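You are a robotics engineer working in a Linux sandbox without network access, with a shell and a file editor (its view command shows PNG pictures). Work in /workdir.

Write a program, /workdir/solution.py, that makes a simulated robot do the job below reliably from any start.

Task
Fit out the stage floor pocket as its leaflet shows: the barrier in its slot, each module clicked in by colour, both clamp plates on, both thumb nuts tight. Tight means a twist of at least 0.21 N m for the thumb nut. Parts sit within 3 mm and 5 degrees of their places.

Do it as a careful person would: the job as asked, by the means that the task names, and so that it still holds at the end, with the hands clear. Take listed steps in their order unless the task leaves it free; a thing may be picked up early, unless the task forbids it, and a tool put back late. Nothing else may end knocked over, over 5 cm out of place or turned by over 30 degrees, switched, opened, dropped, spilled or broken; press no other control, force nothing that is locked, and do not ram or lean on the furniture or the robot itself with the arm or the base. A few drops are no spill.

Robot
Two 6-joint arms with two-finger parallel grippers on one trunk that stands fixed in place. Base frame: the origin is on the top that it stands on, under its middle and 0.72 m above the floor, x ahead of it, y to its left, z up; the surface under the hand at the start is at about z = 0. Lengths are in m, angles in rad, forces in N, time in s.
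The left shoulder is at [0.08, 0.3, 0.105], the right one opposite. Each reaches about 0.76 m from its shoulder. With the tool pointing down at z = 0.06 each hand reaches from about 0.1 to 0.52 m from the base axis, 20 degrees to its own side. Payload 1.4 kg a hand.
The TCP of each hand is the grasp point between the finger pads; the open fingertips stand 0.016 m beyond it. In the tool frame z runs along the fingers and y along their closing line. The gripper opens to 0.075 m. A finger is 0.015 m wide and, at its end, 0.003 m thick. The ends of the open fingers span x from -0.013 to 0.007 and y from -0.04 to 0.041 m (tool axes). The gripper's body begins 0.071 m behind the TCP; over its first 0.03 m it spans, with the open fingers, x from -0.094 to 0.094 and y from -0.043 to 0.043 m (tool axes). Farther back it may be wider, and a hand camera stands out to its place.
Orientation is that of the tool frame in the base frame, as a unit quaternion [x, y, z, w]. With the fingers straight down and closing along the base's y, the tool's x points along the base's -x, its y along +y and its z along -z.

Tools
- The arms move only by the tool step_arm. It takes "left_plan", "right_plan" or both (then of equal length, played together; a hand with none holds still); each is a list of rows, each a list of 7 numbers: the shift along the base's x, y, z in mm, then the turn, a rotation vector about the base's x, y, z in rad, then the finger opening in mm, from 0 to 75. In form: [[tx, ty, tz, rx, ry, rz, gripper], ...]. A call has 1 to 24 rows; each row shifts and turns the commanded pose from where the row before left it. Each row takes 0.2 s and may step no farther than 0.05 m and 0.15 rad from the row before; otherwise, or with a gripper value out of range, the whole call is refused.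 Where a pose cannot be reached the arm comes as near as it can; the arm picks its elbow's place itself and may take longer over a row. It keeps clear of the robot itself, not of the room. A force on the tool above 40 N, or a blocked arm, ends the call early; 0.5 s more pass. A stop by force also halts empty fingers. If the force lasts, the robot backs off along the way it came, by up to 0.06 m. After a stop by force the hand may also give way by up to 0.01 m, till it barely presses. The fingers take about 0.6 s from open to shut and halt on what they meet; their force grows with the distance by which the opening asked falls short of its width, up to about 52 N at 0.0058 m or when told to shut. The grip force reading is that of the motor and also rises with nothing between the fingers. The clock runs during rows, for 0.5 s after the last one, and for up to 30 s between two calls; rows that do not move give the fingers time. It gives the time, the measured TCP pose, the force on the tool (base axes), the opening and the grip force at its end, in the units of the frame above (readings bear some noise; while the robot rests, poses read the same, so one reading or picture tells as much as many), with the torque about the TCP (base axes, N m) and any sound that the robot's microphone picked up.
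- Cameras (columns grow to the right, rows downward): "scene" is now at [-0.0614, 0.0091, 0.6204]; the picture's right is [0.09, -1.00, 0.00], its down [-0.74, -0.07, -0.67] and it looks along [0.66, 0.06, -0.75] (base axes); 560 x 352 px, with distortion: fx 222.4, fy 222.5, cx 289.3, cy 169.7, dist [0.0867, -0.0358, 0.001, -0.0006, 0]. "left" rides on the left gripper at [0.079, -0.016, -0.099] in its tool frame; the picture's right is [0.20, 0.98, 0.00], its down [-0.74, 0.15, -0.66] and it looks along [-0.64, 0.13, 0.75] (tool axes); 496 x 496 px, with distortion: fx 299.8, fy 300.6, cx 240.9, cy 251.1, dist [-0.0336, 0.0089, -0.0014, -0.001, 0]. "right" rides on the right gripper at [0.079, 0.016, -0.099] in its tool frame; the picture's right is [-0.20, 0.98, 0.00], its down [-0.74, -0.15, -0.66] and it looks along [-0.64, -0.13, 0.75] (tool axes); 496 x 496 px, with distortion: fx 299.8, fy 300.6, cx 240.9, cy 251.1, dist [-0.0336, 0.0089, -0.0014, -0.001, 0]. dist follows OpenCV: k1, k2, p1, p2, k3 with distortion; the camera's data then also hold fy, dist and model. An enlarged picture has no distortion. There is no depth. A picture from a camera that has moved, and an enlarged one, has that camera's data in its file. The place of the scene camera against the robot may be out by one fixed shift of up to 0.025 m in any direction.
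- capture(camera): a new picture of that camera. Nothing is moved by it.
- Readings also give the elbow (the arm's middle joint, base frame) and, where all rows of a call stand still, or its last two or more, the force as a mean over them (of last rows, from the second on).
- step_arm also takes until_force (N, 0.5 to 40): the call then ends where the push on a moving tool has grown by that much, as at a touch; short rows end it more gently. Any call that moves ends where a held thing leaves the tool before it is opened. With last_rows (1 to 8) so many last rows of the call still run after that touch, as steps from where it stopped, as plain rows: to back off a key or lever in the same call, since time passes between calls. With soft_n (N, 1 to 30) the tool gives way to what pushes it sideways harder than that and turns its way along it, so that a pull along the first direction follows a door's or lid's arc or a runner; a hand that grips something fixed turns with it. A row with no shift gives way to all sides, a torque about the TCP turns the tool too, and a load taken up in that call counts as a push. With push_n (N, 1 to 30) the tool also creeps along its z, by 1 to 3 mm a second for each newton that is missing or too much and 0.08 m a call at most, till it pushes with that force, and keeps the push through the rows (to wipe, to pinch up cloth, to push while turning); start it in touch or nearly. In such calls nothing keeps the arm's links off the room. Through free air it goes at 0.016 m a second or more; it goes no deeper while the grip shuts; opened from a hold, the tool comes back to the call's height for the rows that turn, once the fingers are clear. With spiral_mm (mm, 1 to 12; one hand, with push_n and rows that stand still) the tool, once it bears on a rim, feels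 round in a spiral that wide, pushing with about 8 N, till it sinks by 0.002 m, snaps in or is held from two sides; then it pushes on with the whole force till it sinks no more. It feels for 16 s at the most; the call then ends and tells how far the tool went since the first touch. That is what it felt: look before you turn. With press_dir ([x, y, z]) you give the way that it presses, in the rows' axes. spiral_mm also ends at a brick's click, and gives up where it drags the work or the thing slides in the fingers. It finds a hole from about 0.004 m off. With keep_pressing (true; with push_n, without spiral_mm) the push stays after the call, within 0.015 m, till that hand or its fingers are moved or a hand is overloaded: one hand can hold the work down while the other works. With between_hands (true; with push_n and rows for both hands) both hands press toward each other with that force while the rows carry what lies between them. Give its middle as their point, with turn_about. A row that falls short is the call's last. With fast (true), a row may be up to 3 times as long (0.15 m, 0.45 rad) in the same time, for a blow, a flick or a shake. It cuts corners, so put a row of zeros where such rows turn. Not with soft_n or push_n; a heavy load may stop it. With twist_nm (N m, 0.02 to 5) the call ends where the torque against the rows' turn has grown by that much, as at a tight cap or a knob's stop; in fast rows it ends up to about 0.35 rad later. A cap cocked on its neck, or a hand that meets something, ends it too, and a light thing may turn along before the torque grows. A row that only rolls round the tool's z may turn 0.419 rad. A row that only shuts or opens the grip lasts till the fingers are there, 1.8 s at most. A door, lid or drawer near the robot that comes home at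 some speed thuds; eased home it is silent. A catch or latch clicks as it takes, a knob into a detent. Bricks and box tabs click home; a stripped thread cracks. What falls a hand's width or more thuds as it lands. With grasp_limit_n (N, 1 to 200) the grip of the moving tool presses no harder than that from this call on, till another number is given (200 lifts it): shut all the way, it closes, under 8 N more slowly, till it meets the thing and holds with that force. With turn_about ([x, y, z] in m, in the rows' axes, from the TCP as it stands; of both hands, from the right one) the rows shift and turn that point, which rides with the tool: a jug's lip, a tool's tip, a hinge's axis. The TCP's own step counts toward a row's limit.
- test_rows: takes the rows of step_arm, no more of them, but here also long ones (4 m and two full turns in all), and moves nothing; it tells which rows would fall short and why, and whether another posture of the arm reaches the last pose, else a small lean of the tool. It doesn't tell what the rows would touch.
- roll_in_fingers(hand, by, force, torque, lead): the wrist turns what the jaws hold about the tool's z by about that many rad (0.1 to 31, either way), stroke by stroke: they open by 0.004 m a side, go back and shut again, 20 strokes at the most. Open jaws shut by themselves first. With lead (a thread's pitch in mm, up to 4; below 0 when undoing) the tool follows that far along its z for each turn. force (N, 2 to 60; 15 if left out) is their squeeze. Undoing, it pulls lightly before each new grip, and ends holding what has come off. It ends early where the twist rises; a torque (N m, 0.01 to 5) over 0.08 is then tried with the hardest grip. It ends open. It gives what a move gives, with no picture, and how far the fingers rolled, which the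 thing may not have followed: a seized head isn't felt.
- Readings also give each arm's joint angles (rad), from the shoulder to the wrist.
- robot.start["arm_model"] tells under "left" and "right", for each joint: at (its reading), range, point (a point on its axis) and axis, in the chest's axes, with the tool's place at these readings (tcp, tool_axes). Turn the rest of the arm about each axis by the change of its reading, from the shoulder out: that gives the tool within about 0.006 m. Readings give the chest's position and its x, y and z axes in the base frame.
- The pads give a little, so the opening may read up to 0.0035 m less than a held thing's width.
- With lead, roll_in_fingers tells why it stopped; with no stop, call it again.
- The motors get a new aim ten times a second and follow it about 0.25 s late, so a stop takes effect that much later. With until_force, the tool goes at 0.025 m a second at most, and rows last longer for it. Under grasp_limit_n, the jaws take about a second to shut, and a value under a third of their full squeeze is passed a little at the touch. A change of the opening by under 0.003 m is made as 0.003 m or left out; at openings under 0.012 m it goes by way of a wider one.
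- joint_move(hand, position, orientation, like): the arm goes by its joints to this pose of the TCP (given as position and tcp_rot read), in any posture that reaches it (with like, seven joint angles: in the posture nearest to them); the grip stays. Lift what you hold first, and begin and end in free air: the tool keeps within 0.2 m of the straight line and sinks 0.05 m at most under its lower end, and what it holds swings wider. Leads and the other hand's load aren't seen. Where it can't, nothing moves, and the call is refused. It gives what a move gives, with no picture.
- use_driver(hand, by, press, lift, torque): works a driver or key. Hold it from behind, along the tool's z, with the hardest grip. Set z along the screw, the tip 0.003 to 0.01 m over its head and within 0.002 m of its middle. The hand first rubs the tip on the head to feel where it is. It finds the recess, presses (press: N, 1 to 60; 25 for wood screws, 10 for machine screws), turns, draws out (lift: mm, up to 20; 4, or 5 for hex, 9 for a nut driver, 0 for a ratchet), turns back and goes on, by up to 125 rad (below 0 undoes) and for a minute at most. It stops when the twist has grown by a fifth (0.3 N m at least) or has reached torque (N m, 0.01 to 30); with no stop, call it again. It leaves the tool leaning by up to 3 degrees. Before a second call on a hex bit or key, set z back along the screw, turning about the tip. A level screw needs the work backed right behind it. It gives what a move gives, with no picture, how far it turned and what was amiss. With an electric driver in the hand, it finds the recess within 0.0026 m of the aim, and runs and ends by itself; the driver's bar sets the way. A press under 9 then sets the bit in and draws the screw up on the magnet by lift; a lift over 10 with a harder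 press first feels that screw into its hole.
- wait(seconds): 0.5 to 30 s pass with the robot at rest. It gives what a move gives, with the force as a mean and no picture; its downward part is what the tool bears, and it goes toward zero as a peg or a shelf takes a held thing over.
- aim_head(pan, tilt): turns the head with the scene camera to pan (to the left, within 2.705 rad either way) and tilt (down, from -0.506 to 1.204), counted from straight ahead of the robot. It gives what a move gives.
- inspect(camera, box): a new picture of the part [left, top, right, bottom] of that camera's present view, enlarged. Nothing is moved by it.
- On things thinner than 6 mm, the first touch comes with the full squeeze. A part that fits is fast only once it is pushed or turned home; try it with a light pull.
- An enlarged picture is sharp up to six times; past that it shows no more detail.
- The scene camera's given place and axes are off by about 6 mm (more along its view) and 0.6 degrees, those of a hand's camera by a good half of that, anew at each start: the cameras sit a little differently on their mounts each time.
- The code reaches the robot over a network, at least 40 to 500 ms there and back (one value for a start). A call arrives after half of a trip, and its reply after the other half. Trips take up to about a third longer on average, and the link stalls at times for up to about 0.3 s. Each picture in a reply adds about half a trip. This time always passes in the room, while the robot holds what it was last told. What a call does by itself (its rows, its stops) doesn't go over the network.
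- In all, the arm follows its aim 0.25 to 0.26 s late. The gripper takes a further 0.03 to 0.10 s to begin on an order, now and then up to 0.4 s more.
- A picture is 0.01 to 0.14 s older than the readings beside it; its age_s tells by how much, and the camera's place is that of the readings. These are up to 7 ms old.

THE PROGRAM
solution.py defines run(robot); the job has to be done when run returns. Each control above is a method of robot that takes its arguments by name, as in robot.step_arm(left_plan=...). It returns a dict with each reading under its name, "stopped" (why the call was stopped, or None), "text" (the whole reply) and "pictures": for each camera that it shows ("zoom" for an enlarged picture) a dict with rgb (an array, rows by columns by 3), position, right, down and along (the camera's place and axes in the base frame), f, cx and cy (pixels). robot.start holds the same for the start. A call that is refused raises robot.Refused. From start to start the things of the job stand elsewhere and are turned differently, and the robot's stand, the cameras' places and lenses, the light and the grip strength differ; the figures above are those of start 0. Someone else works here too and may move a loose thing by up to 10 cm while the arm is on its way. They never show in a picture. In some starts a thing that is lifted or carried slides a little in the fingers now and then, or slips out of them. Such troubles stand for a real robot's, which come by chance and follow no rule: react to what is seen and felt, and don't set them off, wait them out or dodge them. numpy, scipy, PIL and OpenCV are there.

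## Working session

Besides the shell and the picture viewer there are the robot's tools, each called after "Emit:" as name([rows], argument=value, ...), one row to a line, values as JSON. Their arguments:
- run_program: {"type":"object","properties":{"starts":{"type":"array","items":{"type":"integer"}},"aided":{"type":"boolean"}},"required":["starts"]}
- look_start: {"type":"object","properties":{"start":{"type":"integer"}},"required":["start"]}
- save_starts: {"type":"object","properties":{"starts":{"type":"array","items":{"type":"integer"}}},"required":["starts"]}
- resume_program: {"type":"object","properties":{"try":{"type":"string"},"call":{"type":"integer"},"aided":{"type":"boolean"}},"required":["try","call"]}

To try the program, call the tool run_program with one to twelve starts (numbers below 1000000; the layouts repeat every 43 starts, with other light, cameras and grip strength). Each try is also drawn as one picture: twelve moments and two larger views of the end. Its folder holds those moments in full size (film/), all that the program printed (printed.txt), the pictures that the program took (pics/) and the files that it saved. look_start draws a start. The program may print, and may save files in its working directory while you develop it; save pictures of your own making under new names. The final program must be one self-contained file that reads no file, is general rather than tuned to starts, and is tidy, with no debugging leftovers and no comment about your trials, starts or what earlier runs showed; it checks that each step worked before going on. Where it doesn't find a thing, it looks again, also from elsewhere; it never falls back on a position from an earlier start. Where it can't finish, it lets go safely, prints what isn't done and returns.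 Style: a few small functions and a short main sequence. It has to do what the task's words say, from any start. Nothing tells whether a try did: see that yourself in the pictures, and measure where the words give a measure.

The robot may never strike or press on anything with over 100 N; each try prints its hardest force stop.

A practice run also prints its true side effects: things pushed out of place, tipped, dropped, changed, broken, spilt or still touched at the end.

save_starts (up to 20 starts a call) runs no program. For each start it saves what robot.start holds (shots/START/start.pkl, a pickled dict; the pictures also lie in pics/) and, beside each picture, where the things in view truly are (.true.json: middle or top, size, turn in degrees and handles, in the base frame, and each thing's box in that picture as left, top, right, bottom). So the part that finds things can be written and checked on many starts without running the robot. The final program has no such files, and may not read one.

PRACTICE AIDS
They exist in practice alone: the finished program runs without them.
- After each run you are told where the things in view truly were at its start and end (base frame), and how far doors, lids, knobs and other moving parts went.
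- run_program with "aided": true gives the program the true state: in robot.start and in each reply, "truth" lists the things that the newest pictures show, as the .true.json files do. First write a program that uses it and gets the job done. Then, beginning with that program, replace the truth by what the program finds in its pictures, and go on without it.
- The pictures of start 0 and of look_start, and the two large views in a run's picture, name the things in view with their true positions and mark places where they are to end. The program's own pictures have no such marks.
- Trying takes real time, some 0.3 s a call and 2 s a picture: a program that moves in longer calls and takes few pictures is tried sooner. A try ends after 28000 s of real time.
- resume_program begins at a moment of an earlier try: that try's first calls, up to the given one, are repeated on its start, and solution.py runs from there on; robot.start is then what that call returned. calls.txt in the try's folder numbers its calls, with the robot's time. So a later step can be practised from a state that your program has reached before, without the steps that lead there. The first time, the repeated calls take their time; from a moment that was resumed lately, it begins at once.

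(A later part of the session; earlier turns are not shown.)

```bash
cd /workdir && ls -la . src dev && wc -l src/*.py
```

```text
.:
total 160
drwxr-xr-x  8 agent agent  4096 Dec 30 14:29 .
drwxr-xr-x 22 root  root   4096 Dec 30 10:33 ..
-rw-r--r--  1 agent agent   490 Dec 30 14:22 build.py
drwxr-xr-x  2 agent agent  4096 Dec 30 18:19 dev
-rw-r--r--  1 agent agent   570 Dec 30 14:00 mont.py
-rw-r--r--  1 agent agent 66084 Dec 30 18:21 notes.txt
drwxr-xr-x  2 agent agent  4096 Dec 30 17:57 pics
drwxr-xr-x 22 agent agent  4096 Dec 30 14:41 runs
drwxr-xr-x 22 agent agent  4096 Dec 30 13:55 shots
-rw-r--r--  1 agent agent 34594 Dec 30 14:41 solution.py
drwxr-xr-x  2 agent agent  4096 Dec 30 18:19 src
drwxr-xr-x  3 agent agent  4096 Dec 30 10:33 start0
-rw-r--r--  1 agent agent    49 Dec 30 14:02 stats.py

dev:
total 732
drwxr-xr-x 2 agent agent   4096 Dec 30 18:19 .
drwxr-xr-x 8 agent agent   4096 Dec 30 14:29 ..
-rw-r--r-- 1 agent agent 579300 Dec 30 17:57 colours.pkl
-rw-r--r-- 1 agent agent   6060 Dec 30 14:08 core0.py
-rw-r--r-- 1 agent agent   2686 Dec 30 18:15 data.py
-rw-r--r-- 1 agent agent   1414 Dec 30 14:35 fric.py
-rw-r--r-- 1 agent agent   2673 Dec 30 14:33 hooks.py
-rw-r--r-- 1 agent agent   1892 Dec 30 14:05 kin0.py
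-rw-r--r-- 1 agent agent  57020 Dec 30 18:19 lib.py
-rw-r--r-- 1 agent agent   1120 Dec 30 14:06 rect.py
-rw-r--r-- 1 agent agent   2645 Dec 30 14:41 survey.py
-rw-r--r-- 1 agent agent   1083 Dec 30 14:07 t1.py
-rw-r--r-- 1 agent agent    898 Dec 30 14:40 t10.py
-rw-r--r-- 1 agent agent    628 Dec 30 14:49 t11.py
-rw-r--r-- 1 agent agent   2627 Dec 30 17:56 t12.py
-rw-r--r-- 1 agent agent   1379 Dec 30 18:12 t13.py
-rw-r--r-- 1 agent agent   1701 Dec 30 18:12 t14.py
-rw-r--r-- 1 agent agent   1540 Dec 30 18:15 t15.py
-rw-r--r-- 1 agent agent   1428 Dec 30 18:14 t16.py
-rw-r--r-- 1 agent agent   1574 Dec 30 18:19 t17.py
-rw-r--r-- 1 agent agent    870 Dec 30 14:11 t2.py
-rw-r--r-- 1 agent agent    382 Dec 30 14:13 t3.py
-rw-r--r-- 1 agent agent   1058 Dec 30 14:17 t4.py
-rw-r--r-- 1 agent agent   1354 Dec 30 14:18 t5.py
-rw-r--r-- 1 agent agent    951 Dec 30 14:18 t6.py
-rw-r--r-- 1 agent agent   2889 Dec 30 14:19 t7.py
-rw-r--r-- 1 agent agent    534 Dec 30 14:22 t8.py
-rw-r--r-- 1 agent agent    940 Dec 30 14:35 t9.py

src:
total 76
drwxr-xr-x 2 agent agent  4096 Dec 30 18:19 .
drwxr-xr-x 8 agent agent  4096 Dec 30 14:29 ..
-rw-r--r-- 1 agent agent  6624 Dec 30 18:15 a_geometry.py
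-rw-r--r-- 1 agent agent  5664 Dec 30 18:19 b_parts.py
-rw-r--r-- 1 agent agent 13909 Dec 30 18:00 c_vision.py
-rw-r--r-- 1 agent agent  9951 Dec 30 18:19 d_arm.py
-rw-r--r-- 1 agent agent  2848 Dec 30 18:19 e_way.py
-rw-r--r-- 1 agent agent  4911 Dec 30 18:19 f_find.py
-rw-r--r-- 1 agent agent 10426 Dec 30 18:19 g_cell.py
  175 src/a_geometry.py
  121 src/b_parts.py
  259 src/c_vision.py
  197 src/d_arm.py
   56 src/e_way.py
   94 src/f_find.py
  187 src/g_cell.py
 1089 total
```

```bash
cd /workdir && cat src/a_geometry.py src/b_parts.py
```

```text
"""Fit out the stage floor pocket: barrier, eight modules, two clamp plates, two thumb nuts.

Lengths are in mm. Poses are 4 x 4 matrices in the pocket's frame unless said otherwise: its origin
is on the table under the pocket's middle, x runs along it to the right, y away from the yellow edge.
The head camera maps the parts; the hand cameras guide every grip and every fit.
"""
import functools
import itertools

import cv2
import numpy as np
from numpy.linalg import inv, norm
from scipy.optimize import least_squares, linear_sum_assignment
from scipy.spatial import ConvexHull, KDTree
from scipy.spatial.transform import Rotation

# ---------------------------------------------------------------- geometry

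X, Y, Z = np.eye(3)
DEG = np.pi / 180


class Trouble(Exception):
    """A step did not work out."""


def pose(place=(0, 0, 0), turn=(0, 0, 0)):
    T = np.eye(4)
    T[:3, :3] = cv2.Rodrigues(np.array(turn, float))[0]
    T[:3, 3] = place
    return T


def turn_of(T):
    return Rotation.from_matrix(T[:3, :3]).as_rotvec()


def turn_about(point, turn):
    return pose(point, turn) @ pose(-np.asarray(point, float))


def carry(T, points):
    return np.asarray(points, float) @ T[:3, :3].T + T[:3, 3]


def change(A, B):
    """Shift and turn that take pose A to pose B, in the axes both are given in."""
    return np.r_[B[:3, 3] - A[:3, 3], turn_of(B @ inv(A))]


def moved(T, step):
    return pose(step[:3]) @ turn_about(T[:3, 3], step[3:]) @ T


def raised(T, height):
    return pose(height * Z) @ T


def unit(v):
    return v / (norm(v, axis=-1, keepdims=True) + 1e-12)


def dot(a, b):
    return (a * b).sum(-1)


class Solid:
    """The convex hull of some corners, which may also offer edges for the cameras to match."""

    def __init__(self, corners, edges=None):
        self.corners = np.array(corners, float)
        self.planes = np.unique(ConvexHull(self.corners).equations.round(5), axis=0)
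        self.edges = edges

    def distance(self, points):
        return (points @ self.planes[:, :3].T + self.planes[:, 3]).max(-1)

    def hides(self, eye, points, shrink):
        start = self.planes[:, :3] @ eye + self.planes[:, 3] + shrink
        rate = (points - eye) @ self.planes[:, :3].T + 1e-9
        cut = -start / rate
        return np.where(rate < 0, cut, 0).max(1) < np.where(rate > 0, cut, 1).min(1).clip(max=1)

    def probes(self, step):
        """Points on the edges and diagonals, for testing against other solids."""
        pairs = itertools.combinations(self.corners, 2)
        points = np.vstack([np.linspace(a, b, int(norm(a - b) / step) + 2) for a, b in pairs])
        points = points[self.distance(points) > -0.1]
        return points[np.unique((points / (step / 2)).round(), axis=0, return_index=True)[1]]


def line(a, b, step=3.0):
    """Edge samples from a to b, as rows of a point and a direction."""
    a, b = np.array(a, float), np.array(b, float)
    count = max(int(norm(b - a) / step), 1)
    share = (np.arange(count) + 0.5) / count
    return np.c_[a + share[:, None] * (b - a), np.tile(unit(b - a), (count, 1))]


def chain(points, step=3.0):
    return np.vstack([line(a, b, step) for a, b in zip(points, points[1:])])


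def circle(x, y, z, radius, count=24):
    angle = np.linspace(0, 2 * np.pi, count + 1)
    return np.c_[x + radius * np.cos(angle), y + radius * np.sin(angle), np.full(count + 1, z)]


def ring(x, y, z, radius, count=24):
    return chain(circle(x, y, z, radius / np.cos(np.pi / count), count), 99)


def oblong(x, y, z, width, depth):
    signs = (-1, -1), (1, -1), (1, 1), (-1, 1), (-1, -1)
    return np.array([(x + a * width / 2, y + b * depth / 2, z) for a, b in signs])


def box(low, high, rounding=None, step=3.0):
    """A box; given the rounding of its edges, these are matched in pictures."""
    middle, half = np.add(high, low) / 2, np.subtract(high, low) / 2

    def edges(eye):
        found = []
        for along, first, second in (X, Y, Z), (Y, Z, X), (Z, X, Y):
            for a, b in itertools.product((first, -first), (second, -second)):
                spine = middle + (a + b) * (half - rounding)
                fronts = [(eye - spine) @ face > 0 for face in (a, b)]
                if any(fronts):
                    out = unit(a + b if all(fronts) else np.cross(along, eye - spine))
                    at = spine + rounding * out * np.sign(out @ (a + b))
                    found.append(line(at - along * (half - rounding), at + along * (half - rounding), step))
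        return np.vstack(found) if found else np.zeros((0, 6))

    signs = np.array(list(itertools.product((-1, 1), repeat=3)))
    cuts = 0.6 * rounding * (1 - np.eye(3)) if rounding else [0]
    return Solid(np.vstack([middle + signs * (half - cut) for cut in cuts]), None if rounding is None else edges)


def rod(x, y, low, high, radius, matched=False):
    """An upright cylinder; if matched, its flanks and its upper rim are matched in pictures."""
    def edges(eye):
        toward = np.r_[eye[:2] - (x, y), 0]
        near = min(radius / (norm(toward) + 1e-9), 1)
        sides = [radius * (near * unit(toward) + s * np.sqrt(1 - near ** 2) * np.cross(Z, unit(toward)))
                 for s in (-1, 1)]
        flanks = [line(side + (x, y, low), side + (x, y, high), 2) for side in sides]
        return np.vstack(flanks + [ring(x, y, high, radius)])

    corners = [circle(x, y, z, radius, 12)[1:] for z in (low, high)]
    return Solid(np.vstack(corners), edges if matched else None)


class Shape:
    """Solids with their drawn lines, the flat patches that lack their colour, and sides that are blank."""

    def __init__(self, solids, marks=(), patches=(), blanks=()):
        self.solids, self.marks, self.patches, self.blanks = solids, list(marks), patches, blanks
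        self.corners = np.vstack([solid.corners for solid in solids])
        self.middle = (self.corners.min(0) + self.corners.max(0)) / 2
        self.radius = norm(self.corners - self.middle, axis=1).max()
        self.area = ConvexHull(self.corners).area / 4

    def hides(self, eye, points, shrink=0.6):
        return np.any([solid.hides(eye, points, shrink) for solid in self.solids], axis=0)

    def edges(self, eye):
        found = np.vstack(self.marks + [solid.edges(eye) for solid in self.solids if solid.edges])
        return found[~self.hides(eye, found[:, :3])]

    def distance(self, points):
        return np.min([solid.distance(points) for solid in self.solids], axis=0)

    def probes(self):
        return np.vstack([solid.probes(max(9, self.radius / 14)) for solid in self.solids])
# ---------------------------------------------------------------- the parts and the robot's shape

DECK, SHOULDER, STUD_TOP, ROW = 40, 56, 86, 46
COLUMNS = -98, -42, 42, 98
LABELS = {ROW: ("orange", "white", "white", "orange"), -ROW: ("red", "blue", "yellow", "green")}


def star(z, lobe=15.5, dip=12.3):
    angle = np.linspace(0, 2 * np.pi, 61)
    radius = (lobe + dip) / 2 + (lobe - dip) / 2 * np.cos(6 * angle)
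    return np.c_[radius * np.cos(angle), radius * np.sin(angle), np.full(61, z)]


POCKET = Shape(
    [box((-135, -80, 0), (135, 80, DECK), 0, 5)]
    + [rod(0, y, *size) for y in LABELS for size in ((DECK, SHOULDER, 8), (SHOULDER, STUD_TOP, 4))],
    [chain(oblong(0, 0, DECK, 201.6, 5.6), 5), line((-135, -70, DECK), (135, -70, DECK), 5)]
    + [chain(oblong(x, y, DECK, 35.6, 35.6), 4) for x in COLUMNS for y in LABELS]
    + [chain(oblong(x, y, DECK, 32, 12), 4) for x in COLUMNS for y in (-20, 20)])
MODULE = Shape(
    [box((-17, -17, 1.8), (17, 17, 35.8), 1.7, 2.5), box((-15.5, -15.5, 0), (15.5, 15.5, 1.8)),
     rod(0, 0, 35.8, 44.2, 14, True), rod(0, 0, 44.2, 46, 12.2)],
    [chain(oblong(0, 0, 0, 31, 31)), ring(0, 0, 46, 10.5)],
    [(oblong(0, 0, 0, 31, 31), -Z), (circle(0, 0, 46, 10.5), Z)],
    [pose(turn=k * np.pi / 2 * Z) @ pose((17, 0, 19), np.pi / 2 * Y) for k in range(4)])
WHITE_MODULE = Shape(MODULE.solids, MODULE.marks[:1], MODULE.patches[:1], MODULE.blanks)
BARRIER = Shape([box((-100, -2, 0), (100, 2, 42), 0)])
PLATE = Shape([box((-125, -24, 0), (125, 24, 7), 0, 4)],
              [ring(x, 0, 7, 15) for x in COLUMNS] + [ring(0, 0, 7, 4.75, 12)],
              [(circle(x, 0, 7, 14), Z) for x in COLUMNS])
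NUT = Shape([rod(0, 0, 0, 18, 14.5)], [chain(star(18), 99), ring(0, 0, 18, 5.2, 16)], [(circle(0, 0, 18, 5.2), Z)])
BLOCK = Shape([box((-60, -20, -6), (60, 20, 14))])
BATTENS = Shape([box((x - 8, -30, -16), (x + 8, 30, 0)) for x in (-72, 72)])
LEAFLET = Shape([Solid([(x, y, z) for x in (-210, 210) for y, z in ((0, 0), (140, 265), (193, 0))])])

# A finger in the tool's axes, y counted outward from the jaw: its outline, and slices through it.
FINGER_OUTLINE = ((-49.8, 3.2, -32), (-27.6, 1.4, -8), (-7.3, 1, 16), (4.7, 1, 16), (4.7, 3.8, 16),
                  (5.1, 8.5, -12), (5.3, 23.3, -48))
FINGER_SLICES = ((16, -8, 7, 4), (-12, -31, 7, 9), (-48, -66, 7, 24), (-71, -90, 7, 32))
PALM = [box((-94, -45, -98), (10, 45, -71)), rod(-44, 0, -200, -98, 34)]
POST = Shape([rod(-25, 0, 0, 25, 60), rod(-35, 0, 25, 300, 28)])
ARM_FOOT = Shape([box((-38, -100, 0), (38, 100, 4)), rod(0, 0, 0, 140, 52)])
UPPER_ARM = Shape([rod(0, 0, -30, 300, 42)])
FOREARM = Shape([box((-40, -40, 20), (280, 40, 100))])


@functools.lru_cache(None)
def hand_shape(side, gap):
    """Fingers, palm and camera in the tool's frame."""
    fingers = [Solid([(x, s * (gap / 2 + y), z) for z, back, front, thick in pair
                      for x in (back, front) for y in (0, thick)])
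               for s in (-1, 1) for pair in zip(FINGER_SLICES, FINGER_SLICES[1:])]
    camera = box((64, -16 * side - 14, -120), (97, -16 * side + 14, -86))
    return Shape(fingers + PALM + [camera])


class Thing:
    """A shape at a pose."""

    def __init__(self, shape, at):
        self.shape, self.at = shape, at

    def middle(self):
        return carry(self.at, self.shape.middle)


def gap_between(first, second, enough=30):
    """How far two things are apart, up to that much; below zero where they overlap."""
    for a, b in (first, second), (second, first):
        points = carry(inv(b.at) @ a.at, a.shape.probes)
        near = ((points > b.shape.corners.min(0) - enough) & (points < b.shape.corners.max(0) + enough)).all(1)
        if near.any():
            enough = max(min(enough, b.shape.distance(points[near]).min()), -5)
    return enough


def grip(tips, yaw, pitch):
    """The tool's pose with its fingertips at that point, turned and then pitched about the closing line."""
    return pose(tips, yaw * DEG * Z) @ pose(turn=pitch * DEG * Y) @ pose(16 * Z, np.pi * X)


class Part(Thing):
    """A thing to be fitted.

    rests: how it is laid out, each as (tip in degrees, height above the ground, yaw that repeats it).
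    falls: how else it may come to lie. grips: tool poses in its frame by which it can be fitted.
    shifts: those by which it can only be moved. lift: how far above its seat the fitting begins.
    """
    falls, shifts, stand = [], [], None

    def __init__(self, shape, colour):
        super().__init__(shape, None)
        self.colour, self.seat = colour, None

    def __str__(self):
        return f"{self.colour} {type(self).__name__.lower()}"

    def width(self, hold):
        return np.ptp(self.shape.corners @ hold[:3, 1])


class Barrier(Part):
    rests, falls, stand, lift = [(0, 6, 180)], [(90, 0, 180)], BLOCK, 30
    grips = [grip((x, 0, 24), yaw, pitch) for x, yaw in ((45, 0), (-45, 180)) for pitch in (0, 12, -12, 24)]


class Module(Part):
    rests, falls, lift = [(0, 0, 90), (90, 0, 360)], [(180, 0, 90)], 28
    grips = [grip((0, 0, 23.5), yaw, pitch) for yaw in range(0, 360, 90) for pitch in (0, 9, -9, 18, -18)]
    shifts = [grip((0, 0, 18), yaw, pitch) @ pose(3 * Z) for yaw in range(0, 360, 90)
              for size in (40, 45, 50, 75, 90, 105, 135) for pitch in (size, -size)]


class Plate(Part):
    rests, falls, stand, lift = [(0, 16, 180)], [(0, 0, 180)], BATTENS, 36
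    grips = [grip((0, 0, -2), yaw, pitch) for yaw in (0, 180) for pitch in (0, 12, -12, 24, -24)]


class Nut(Part):
    rests, falls, lift = [(0, 0, 60)], [(90, 0, 180)], 30
    grips = [grip((0, 0, 5), yaw, pitch) for yaw in range(0, 360, 60) for pitch in (0, 10, -10, 20, -20)]
```

```bash
cd /workdir && cat src/c_vision.py src/d_arm.py
```

```text
# ---------------------------------------------------------------- pictures

# Where each paint lies, from glare to shade, in the plane of log(red / green) and log(blue / green).
PAINTS = {"red": ((0.62, -0.05), (0.85, -0.2), (1.5, -0.25)),
          "orange": ((0.32, -0.2), (0.6, -0.42), (0.8, -0.8), (0.9, -1.8)),
          "yellow": ((0.1, -0.55), (0.3, -1.2), (0.35, -2.5)),
          "green": ((-0.18, -0.15), (-1, -0.55)),
          "blue": ((-0.09, 0.3), (-0.3, 0.55), (-0.8, 0.75)),
          "purple": ((0.13, 0.25), (0.4, 0.8)),
          "grey": ((0, 0), (0.07, -0.1)),
          "wood": ((0.14, -0.23), (0.23, -0.35))}


@functools.lru_cache(None)
def paint_chart(paint):
    """Over that plane: from 1 where this paint is clearly the nearest, to -1 where another is."""
    cells = (np.stack(np.mgrid[:256, :256], -1) - 128) / 50
    tracks = {name: chain(np.c_[track, np.zeros(len(track))], 0.03)[:, :2] for name, track in PAINTS.items()}
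    apart = {name: KDTree(track).query(cells)[0] for name, track in tracks.items()}
    own = apart.pop(paint)
    return np.clip((np.min(list(apart.values()), axis=0) - own) / 0.08, -1, 1).astype(np.float32)


class View:
    """A picture, its lens, and the camera's pose: as the robot gives it, and as best known."""

    def __init__(self, picture):
        axes = np.array([picture["right"], picture["down"], picture["along"]]).T
        self.given = pose(np.array(picture["position"]) * 1000, turn_of(axes))
        self.at = self.given
        self.focal = np.array([picture["f"], picture.get("fy", picture["f"])])
        self.centre = np.array([picture["cx"], picture["cy"]])
        self.distortion = np.array(picture.get("dist", np.zeros(5)), float)
        self.rgb = cv2.GaussianBlur(picture["rgb"].astype(np.float32), (0, 0), 0.7)
        self.size = np.array(self.rgb.shape[1::-1])
        self.tint = np.ones(3)

    def votes(self, colour):
        """For each pixel: from 1 if it shows that colour, to -1 if it does not."""
        if colour in PAINTS:
            logs = np.log(self.rgb / self.tint + 6)
            cells = np.clip((logs[..., ::2] - logs[..., 1:2]) * 50 + 128.5, 0, 255).astype(int)
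            return paint_chart(colour)[cells[..., 0], cells[..., 1]]
        light = self.rgb.mean(2)
        light = light / np.median(np.r_[light[self.votes("wood") > 0], 130])
        return np.minimum(self.votes("grey"), 5 * (light - 0.6 if colour == "white" else 0.95 - light)).clip(-1, 1)

    def pixels(self, points):
        local = carry(inv(self.at), points)
        flat = np.clip(local[..., :2] / np.maximum(local[..., 2:], 1), -1.5, 1.5)
        x, y = flat[..., 0], flat[..., 1]
        k1, k2, p1, p2, k3 = self.distortion
        r = x * x + y * y
        bent = x * k + 2 * p1 * x * y + p2 * (r + 2 * x * x), y * k + 2 * p2 * x * y + p1 * (r + 2 * y * y)
        return np.stack(bent, -1) * self.focal + self.centre

    def on_level(self, pixel, height):
        """The point at that height which the pixel shows."""
        flat = (np.reshape(pixel, (1, 1, 2)) - self.centre) / self.focal
        ray = self.at[:3, :3] @ np.r_[cv2.undistortPoints(flat, np.eye(3), self.distortion).ravel(), 1]
        return self.at[:3, 3] + ray * (height - self.at[2, 3]) / min(ray[2], -0.05)

    def within(self, pixels, margin=3):
        return ((pixels > margin) & (pixels < self.size - 1 - margin)).all(-1)

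    def scale(self, point):
        """Pixels to the millimetre at that point."""
        return self.focal[0] / max(carry(inv(self.at), point)[2], 30)


def sample(image, pixels):
    pixels = pixels.astype(np.float32)
    return cv2.remap(image, pixels[..., 0], pixels[..., 1], cv2.INTER_LINEAR, borderMode=cv2.BORDER_REPLICATE)


def hidden(view, points, things, shrink=-0.8):
    mask = np.zeros(len(points), bool)
    for thing in things:
        back = inv(thing.at)
        mask |= thing.shape.hides(carry(back, view.at[:3, 3]), carry(back, points), shrink)
    return mask


def polygons(view, shape, at):
    """Pixel outlines of the shape's solids, and of those patches that face the camera."""
    back = inv(view.at) @ at
    solids = []
    for solid in shape.solids:
        corners = solid.corners if carry(back, solid.corners)[:, 2].min() > 30 else solid.probes(8)
        pixels = view.pixels(carry(at, corners[carry(back, corners)[:, 2] > 10]))
        solids += [cv2.convexHull(pixels.astype(np.float32))[:, 0]] if len(pixels) else []
    eye = inv(back)[:3, 3]
    return solids, [view.pixels(carry(at, rim)) for rim, out in shape.patches if (eye - rim[0]) @ out > 0]


def fill(canvas, outlines, value=1, origin=0, zoom=1):
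    for outline in outlines:
        cv2.fillConvexPoly(canvas, ((outline - origin) * zoom * 8).astype(np.int32), value, cv2.LINE_8, 3)
    return canvas


def covered(view, things):
    """The pixels that these things may cover."""
    canvas = (view.rgb.max(2) < 1).astype(np.uint8)
    for thing in things:
        fill(canvas, polygons(view, thing.shape, thing.at)[0])
    return cv2.dilate(canvas, np.ones((5, 5), np.uint8)) > 0


def match_outline(view, votes, shape, at, slide):
    """Slide the shape's silhouette over votes for (1) and against (-1) its colour, up to that far."""
    middle = carry(at, shape.middle)
    zoom = min(1, (20 + shape.radius / 4) / shape.radius / view.scale(middle))
    solids, patches = polygons(view, shape, at)
    if not solids:
        return Match(at)
    low, high = np.vstack(solids).min(0) - 5 / zoom, np.vstack(solids).max(0) + 5 / zoom
    width, height = np.clip((high - low) * zoom + 1, 1, 400).astype(int)
    whole = fill(np.zeros((height, width), np.float32), solids, 1, low, zoom)
    painted = fill(whole.copy(), patches, 0, low, zoom)
    border = cv2.dilate(whole, np.ones((7, 7), np.uint8)) - whole
    play = int(slide * view.scale(middle) * zoom) + 1
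    window = cv2.warpAffine(votes, np.c_[np.eye(2) * zoom, play - low * zoom], (width + 2 * play, height + 2 * play))
    kernel = (painted - 0.5 * border) / float(shape.area * (view.scale(middle) * zoom) ** 2)
    _, score, _, place = cv2.minMaxLoc(cv2.matchTemplate(window, kernel, cv2.TM_CCORR))
    seen_at = view.on_level(view.pixels(middle) + (np.array(place) - play) / zoom, middle[2])
    return Match(pose(seen_at - middle) @ at, score)


def shown_edges(view, shape, at, others):
    """The shape's edge samples that should show: points, pixels, and directions across them."""
    edges = shape.edges(carry(inv(at), view.at[:3, 3]))
    points, ahead = carry(at, edges[:, :3]), carry(at, edges[:, :3] + 0.2 * edges[:, 3:])
    pixels = view.pixels(points)
    along = unit(view.pixels(ahead) - pixels)
    keep = view.within(pixels) & (carry(inv(view.at), points)[:, 2] > 15)
    keep[keep] = ~hidden(view, points[keep], others)
    return points[keep], pixels[keep], along[keep] @ np.array([[0, 1], [-1, 0]])


def steps_across(view, pixels, across, reach):
    """Where, and how strongly, the colour steps within reach across each edge sample."""
    offsets = np.arange(-reach - 1, reach + 1.1, 0.5)
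    track = pixels[:, None] + offsets[:, None] * across[:, None]
    along = across[:, None] @ np.array([[0, 1], [-1, 0]])
    profile = sum(sample(view.rgb, track + k * along) for k in (-1.2, 0, 1.2)) / 3
    slope = norm(profile[:, 2:] - profile[:, :-2], axis=2)
    before, here, after = slope[:, :-2], slope[:, 1:-1], slope[:, 2:]
    strength = here / np.sqrt(profile[:, 2:-2].mean(2) + 20)
    place = offsets[2:-2] + 0.25 * (before - after) / np.minimum(before - 2 * here + after, -1e-6)
    return place, np.where((here > before) & (here >= after), np.clip(strength - 0.25, 0, 1), 0)


class Match:
    """A pose fitted to a picture, how well the picture bears it out, and on how many edge samples."""

    def __init__(self, at, support=0.0, count=0):
        self.at, self.support, self.count = at, support, count


def match_edges(view, shape, guess, doubt, others=(), reach=6, start=None, pivot=None):
    """Fit a pose to the picture's edges. Doubt is the guess's spread: three shifts, three turns."""
    pivot = carry(guess, shape.middle) if pivot is None else pivot
    doubt = np.asarray(doubt, float)
    doubt = np.diag(doubt) if doubt.ndim == 1 else doubt
    prior = inv(doubt @ doubt.T)
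    at = guess if start is None else start
    while True:
        points, pixels, across = shown_edges(view, shape, at, others)
        if len(points) < 12:
            return Match(guess)
        place, strength = steps_across(view, pixels, across, reach)
        centre = carry(at @ inv(guess), pivot)
        rate = np.stack([dot(view.pixels(points + 0.1 * axis) - pixels, across) / 0.1 for axis in (X, Y, Z)], 1)
        rate = np.c_[rate, np.cross(points - centre, rate)]
        strayed = np.r_[centre - pivot, turn_of(at @ inv(guess))]
        step, rows = np.zeros(6), np.arange(len(points))
        for width in reach / 2, reach / 3, reach / 4:
            weights = strength * np.exp(-0.5 * ((place - (rate @ step)[:, None]) / width) ** 2)
            best = weights.argmax(1)
            weight, wanted = weights[rows, best], place[rows, best]
            weighted = rate.T * weight / max(width, 1) ** 2
            step = np.linalg.solve(weighted @ rate + prior, weighted @ wanted - prior @ strayed)
        at = pose(step[:3]) @ turn_about(centre, step[3:]) @ at
        if reach <= 2:
            near = np.abs(wanted - rate @ step) < 1
            return Match(at, np.mean(near * np.minimum(4 * strength[rows, best], 1)), len(points))
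        reach = max(round(reach * 0.7), 2)


def seek_edges(view, shape, guess, doubt, others=(), pivot=None):
    """As match_edges, but first trying many poses within the doubt of the guess."""
    pivot = carry(guess, shape.middle) if pivot is None else pivot
    doubt = np.asarray(doubt, float)
    doubt = np.diag(doubt) if doubt.ndim == 1 else doubt
    points, _, across = shown_edges(view, shape, guess, others)
    if len(points) < 12:
        return Match(guess)
    chance = np.random.default_rng(0)
    some = chance.permutation(len(points))[:250]
    sector = np.round(np.arctan2(across[some, 1], across[some, 0]) / np.pi * 8).astype(int) % 8
    tone = np.sqrt(view.rgb + 4)
    dx, dy = cv2.Sobel(tone, -1, 1, 0) / 8, cv2.Sobel(tone, -1, 0, 1) / 8
    slopes = np.minimum([norm(dx * np.cos(a) + dy * np.sin(a), axis=2)
                         for a in np.arange(8, dtype=np.float32) * np.pi / 8], 0.8)
    slopes = np.maximum(slopes - 0.7 * np.roll(slopes, 4, 0) - 0.04, 0)
    trials = chance.normal(size=(2500, 6)) @ doubt.T
    for blur, spread in (4, 0.35), (3, 0.2), (2.5, 0.1), (1.5, 0):
        maps = np.array([cv2.GaussianBlur(slope, (0, 0), blur) for slope in slopes])
        turns = Rotation.from_rotvec(trials[:, 3:]).as_matrix().transpose(0, 2, 1)
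        pixels = view.pixels((points[some] - pivot) @ turns + pivot + trials[:, None, :3])
        column, row = np.clip(pixels.round(), 0, view.size - 1).astype(int).transpose(2, 0, 1)
        score = (maps[sector, row, column] * view.within(pixels)).mean(1)
        best = trials[np.argsort(-score)[:12]]
        trials = np.vstack([best, np.repeat(best, 70, 0) + spread * chance.normal(size=(840, 6)) @ doubt.T])
    start = pose(best[0, :3]) @ turn_about(pivot, best[0, 3:]) @ guess
    return match_edges(view, shape, guess, 2 * doubt, others, 4, start, pivot)


def find_pocket(view, middle, reach, yaws):
    """The pocket's pose in the view's frame, by matching a drawing of it to the levelled picture."""
    cell, size = 4, 100
    steps = np.arange(-reach - 200, reach + 200, cell)
    grid = np.stack(np.meshgrid(middle[0] + steps, middle[1] + steps, [DECK], indexing="ij"), -1)
    level = sample(cv2.GaussianBlur(view.rgb, (0, 0), 0.6), view.pixels(grid[:, :, 0]))
    paints = {"orange": (235, 120, 50), "white": (240, 240, 240), "red": (200, 50, 45),
              "blue": (50, 90, 190), "yellow": (235, 205, 60), "green": (50, 145, 75)}
    drawing = [((0, 0, 270, 160), (150, 150, 150)), ((0, -75, 270, 10), paints["yellow"]), ((0, 0, 200, 5), (40,) * 3)]
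    for y, colours in LABELS.items():
        for x, colour in zip(COLUMNS, colours):
            drawing += [((x, y, 36, 36), (55,) * 3), ((x, np.sign(y) * 20, 32, 12), paints[colour])]
    contrast = np.array([[0.33, 0.8, 0.5], [0.33, -0.8, 0.5], [0.33, 0, -1]], np.float32)
    found = []
    for yaw in yaws:
        template = np.full((size, size, 3), (190, 155, 105), np.uint8)
        for (x, y, width, depth), paint in drawing:
            corners = carry(pose(turn=yaw * Z), oblong(x, y, 0, width, depth))[:, 1::-1] / cell + size // 2
            cv2.fillConvexPoly(template, (corners * 16).astype(np.int32), paint, cv2.LINE_8, 4)
        fine = [cv2.GaussianBlur(a, (0, 0), 1) - cv2.GaussianBlur(a, (0, 0), 6)
                for a in (level @ contrast, template.astype(np.float32) @ contrast)]
        _, score, _, (column, row) = cv2.minMaxLoc(cv2.matchTemplate(*fine, cv2.TM_CCOEFF_NORMED))
        found.append((score, yaw, *grid[row + size // 2, column + size // 2, 0, :2]))
    score, yaw, x, y = max(found)
    return Match(pose((x, y, 0), yaw * Z), score)


def stitch(tiles):
    """One picture from enlarged parts of the same view; black where none of them reaches."""
    focal = tiles[0]["f"]
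    spans = [(np.array([(0, 0), tile["rgb"].shape[1::-1]]) - (tile["cx"], tile["cy"])) * focal / tile["f"]
             for tile in tiles]
    low, high = np.min(spans, (0, 1)), np.max(spans, (0, 1))
    width, height = (high - low).astype(int)
    canvas = np.zeros((height, width, 3), np.uint8)
    for tile, span in zip(tiles, spans):
        warp = np.c_[np.eye(2) * focal / tile["f"], span[0] - low]
        cv2.warpAffine(tile["rgb"], warp, (width, height), canvas, cv2.INTER_CUBIC, cv2.BORDER_TRANSPARENT)
    return dict(tiles[0], rgb=canvas, cx=-low[0], cy=-low[1])
# ---------------------------------------------------------------- the arms

SIDES = {"left": 1, "right": -1}
LOW = np.array([-2.4, -1.3, 0.7, -1.45, 0.15, -2.0])
HIGH = np.array([2.2, 1.9, 2.95, 1.485, 2.99, 2.0])
FRICTION = np.array([0.38, 1.1, 1.05, 1.05, 1.05, 0.85]) * DEG
STIFFNESS = np.array([80, 80, 80, 80, 12, 12]) * 1000.0
OFFSET_DOUBT = np.r_[15, 15, np.full(6, 2.5 * DEG)]
PLAY_DOUBT = np.r_[1, 1, 1, np.full(3, 0.3 * DEG)]
PARKED = np.array([-1.95, 0.15, 1.55, 1.42, np.pi / 2, 0])


def links(side, q):
    """The frames of shoulder, elbow, wrist and tool in the robot's base frame."""
    shoulder = pose((60, 300 * side, 0), -side * q[0] * Z) @ pose((20, 0, 105), q[1] * Y)
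    elbow = shoulder @ pose((0, 0, 264), (q[2] - np.pi / 2) * Y)
    wrist = elbow @ pose((245, 0, 60), q[3] * Y)
    flange = wrist @ pose((74, 0, 0), side * (q[4] - np.pi / 2) * Z) @ pose((166.4, 0, 0), -side * q[5] * X)
    return shoulder, elbow, wrist, flange @ pose((0, 0, -44), np.pi / 2 * Y)


def joints_for(side, T):
    """The joint angles for one or many tool poses in the base frame, whatever the joints' limits."""
    x, y, z, place = (T[..., :3, k] for k in range(4))
    wrist = place - 44 * x - 166.4 * z - (60, 300 * side, 105)
    yaw = np.arctan2(wrist[..., 1], wrist[..., 0])
    out = np.stack([np.cos(yaw), np.sin(yaw), 0 * yaw], -1)
    pitch = np.arctan2(-z[..., 2], dot(z, out))
    up = out * np.sin(pitch)[..., None] + Z * np.cos(pitch)[..., None]
    far, high = dot(wrist, out) - 20 - 74 * np.cos(pitch), wrist[..., 2] + 74 * np.sin(pitch)
    forearm = np.hypot(245, 60)
    bend = np.arccos(np.clip((far ** 2 + high ** 2 - 264 ** 2 - forearm ** 2) / (2 * 264 * forearm), -1, 1))
    shoulder = np.arctan2(far, high) - np.arctan2(forearm * np.sin(bend), 264 + forearm * np.cos(bend))
    elbow = bend + np.arctan2(60, 245)
    lean = np.arcsin(np.clip(dot(z, np.cross(Z, out)), -1, 1))
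    return np.stack([-side * yaw, shoulder, elbow, pitch - shoulder - elbow + np.pi / 2,
                     np.pi / 2 + side * lean, -side * np.arctan2(dot(y, up), -dot(x, up))], -1)


class Arm:
    """One arm: moves it against its joints' friction, and knows where its hand truly is."""

    def __init__(self, robot, name, base):
        self.robot, self.name, self.side = robot, name, SIDES[name]
        self.base = self.rough_base = base
        self.sightings, self.spread = [], np.diag(OFFSET_DOUBT ** 2)
        self.offset, self.play, self.lead = np.zeros((3, 6))
        self.opening, self.held, self.grasp = 75, None, None
        self.read(robot.start)
        self.given_mount = inv(self.as_read(self.q)) @ View(robot.start["pictures"][name]).given
        self.mount, self.tint = self.given_mount, np.ones(3)

    def as_read(self, q):
        return links(self.side, q)[-1]

    def tool(self, q=None):
        return self.base @ self.as_read((self.q if q is None else q) + self.offset + self.play)

    def solve(self, tool):
        return joints_for(self.side, inv(self.base) @ tool) - self.offset - self.play

    def reach(self, tool):
        """As solve, but where the wrist's range ends the tool leans outward about its TCP."""
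        axis = unit(np.cross(tool[:3, 3] - self.foot(), Z))
        for lean in np.arange(0, 70, 1.5) * DEG:
            q = self.solve(turn_about(tool[:3, 3], lean * axis) @ tool)
            if q[3] <= HIGH[3] and q[2] >= LOW[2]:
                break
        return np.clip(q, LOW, HIGH)

    def foot(self):
        return carry(self.base, (60, 300 * self.side, 0))

    def fixtures(self):
        feet = [Thing(ARM_FOOT, self.base @ pose((60, 300 * side, 0))) for side in SIDES.values()]
        return feet + [Thing(POST, self.base)]

    def read(self, reply):
        q = np.delete(reply[self.name + "_joint angles"], 2)
        place = self.as_read(q)[:3, 3]
        rate = np.array([self.as_read(q + 1e-4 * e)[:3, 3] - place for e in np.eye(6)]).T / 1e-4
        miss = np.array(reply[self.name + "_position"]) * 1000 - place
        self.q = q + rate.T @ np.linalg.solve(rate @ rate.T + 1e4 * np.eye(3), miss)
        self.gap = reply[self.name + "_finger_gap"] * 1000
        self.force = self.base[:3, :3] @ reply[self.name + "_contact_force"]
        self.moment = self.base[:3, :3] @ reply[self.name + "_moment"]
        self.reply = reply

    def send(self, aims, rests=0, **options):
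        """Take the commanded joint angles through the aims; tells whether all rows were run."""
        rows, aim, start = [], self.q + self.lead, self.q
        pace = 2.2 if options.get("fast") else 1
        for goal in aims:
            step = change(self.as_read(aim), self.as_read(goal))
            count = int(max(norm(step[:3]) / 40, norm(step[3:]) / 0.13, np.abs(goal - aim).max() / 0.13) / pace) + 1
            poses = [self.as_read(q) for q in np.linspace(aim, goal, count + 1)]
            rows += [change(a, b) for a, b in zip(poses, poses[1:])]
            aim = goal
        rows = [[*map(float, row), float(self.opening)] for row in rows + [np.zeros(6)] * rests]
        for first in range(0, len(rows), 24):
            self.read(self.robot.step_arm(**{self.name + "_plan": rows[first:first + 24]}, **options))
            note("call", self, start, aim, len(rows), options)  #dev
            if self.reply["stopped"] or any("reach" in key for key in self.reply):
                self.lead = np.zeros(6)
                return False
        self.lead = aim - self.q
        return True

    def follow(self, path, rests=1, free=True, **options):
        """Take the joints themselves along the path, leading each by what its friction holds back."""
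        q, lead, aims = self.q, self.lead, []
        for goal in path:
            moving = np.abs(goal - q) > 0.1 * DEG
            lead = np.where(moving, np.sign(goal - q) * FRICTION, lead)
            q = np.where(moving, goal, q)
            aims.append(q + lead)
        done = self.send(aims, rests, **options)
        if done and free:
            self.lead = np.clip((self.lead + lead) / 2, -FRICTION, FRICTION)
        return done

    def go(self, *tools, step=8, **options):
        """Move the tool in straight lines through these poses."""
        path = []
        for start, end in zip((self.tool(),) + tools, tools):
            path += straight(self, start, end, step)
        return self.follow(path, **options)

    def open(self, width):
        self.opening = float(np.clip(width, 0, 75))
        self.send([], 2)

    def lean_for(self, q, force, point):
        """How far the joints' aims must lie beyond q for the hand to press so on that point."""
        spot = carry(inv(self.tool(q)), point)
        rate = np.array([carry(self.tool(q + 1e-4 * e), spot) - point for e in np.eye(6)]) / 1e-4
        return rate @ force / STIFFNESS

    def capture(self, box=None):
        """A picture from the hand camera, placed by the arm's readings at that moment."""
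        reply = self.robot.inspect(camera=self.name, box=box) if box else self.robot.capture(camera=self.name)
        view = View(reply["pictures"]["zoom" if box else self.name])
        q = joints_for(self.side, view.given @ inv(self.given_mount))
        self.lead, self.q = self.lead + self.q - q, q
        view.at, view.tint = self.tool() @ self.mount, self.tint
        note("view", self, reply)  #dev
        return view

    def body(self):
        """The hand as it stands in its own camera's way."""
        return Thing(Shape(hand_shape(self.side, round(self.gap)).solids[:-1]), self.tool())

    def limbs(self):
        shoulder, elbow = links(self.side, self.q + self.offset)[:2]
        return [Thing(UPPER_ARM, self.base @ shoulder), Thing(FOREARM, self.base @ elbow), self.body()]

    def camera_if(self, errors, q):
        return pose((*errors[:2], 0)) @ self.rough_base @ self.as_read(q + errors[2:]) @ self.mount

    def errors(self):
        return np.r_[(self.base - self.rough_base)[:2, 3], self.offset]

    def doubt(self):
        """How far the camera's pose may be out, as the root of its covariance."""
        errors = self.errors()
        rate = np.array([change(self.camera_if(errors, self.q), self.camera_if(errors + 1e-4 * e, self.q))
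                         for e in np.eye(8)]).T / 1e-4
        return np.linalg.cholesky(rate @ self.spread @ rate.T + np.diag(PLAY_DOUBT ** 2))

    def learn(self, camera):
        """Take the camera's true pose: refit the joints' offsets to all such poses, and call the rest play."""
        self.sightings = [(q, at) for q, at in self.sightings if np.abs(q - self.q).max() > 0.25][-20:]
        self.sightings.append((self.q, camera))

        def misses(errors):
            return np.concatenate([errors / OFFSET_DOUBT] + [
                change(self.camera_if(errors, q), at) / PLAY_DOUBT for q, at in self.sightings])

        fit = least_squares(misses, self.errors(), x_scale=OFFSET_DOUBT, loss="soft_l1", f_scale=2, max_nfev=8)
        self.base, self.offset = pose((*fit.x[:2], 0)) @ self.rough_base, fit.x[2:]
        self.spread = inv(fit.jac.T @ fit.jac)
        self.trust(camera)

    def trust(self, camera):
        self.play = joints_for(self.side, inv(self.base) @ camera @ inv(self.mount)) - self.q - self.offset

    def find_mount(self):
        """Find where the camera truly sits on the hand, from the outline of the open fingers."""
        view = self.capture()
        view.at = self.given_mount
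        outline = [chain((np.add(FINGER_OUTLINE, (0, self.gap / 2, 0)) * (1, s, 1)), 2) for s in (-1, 1)]
        doubt = np.kron(np.eye(2), view.at[:3, :3]) * (2.5, 2.5, 4.5, 0.003, 0.003, 0.003)
        found = seek_edges(view, Shape(PALM, outline), np.eye(4), doubt, pivot=view.at[:3, 3])
        note("mount", self.name, found.support, change(self.given_mount, inv(found.at) @ self.given_mount))  #dev
        if found.support > 0.6:
            self.mount = inv(found.at) @ self.given_mount
        return found.support > 0.6
```

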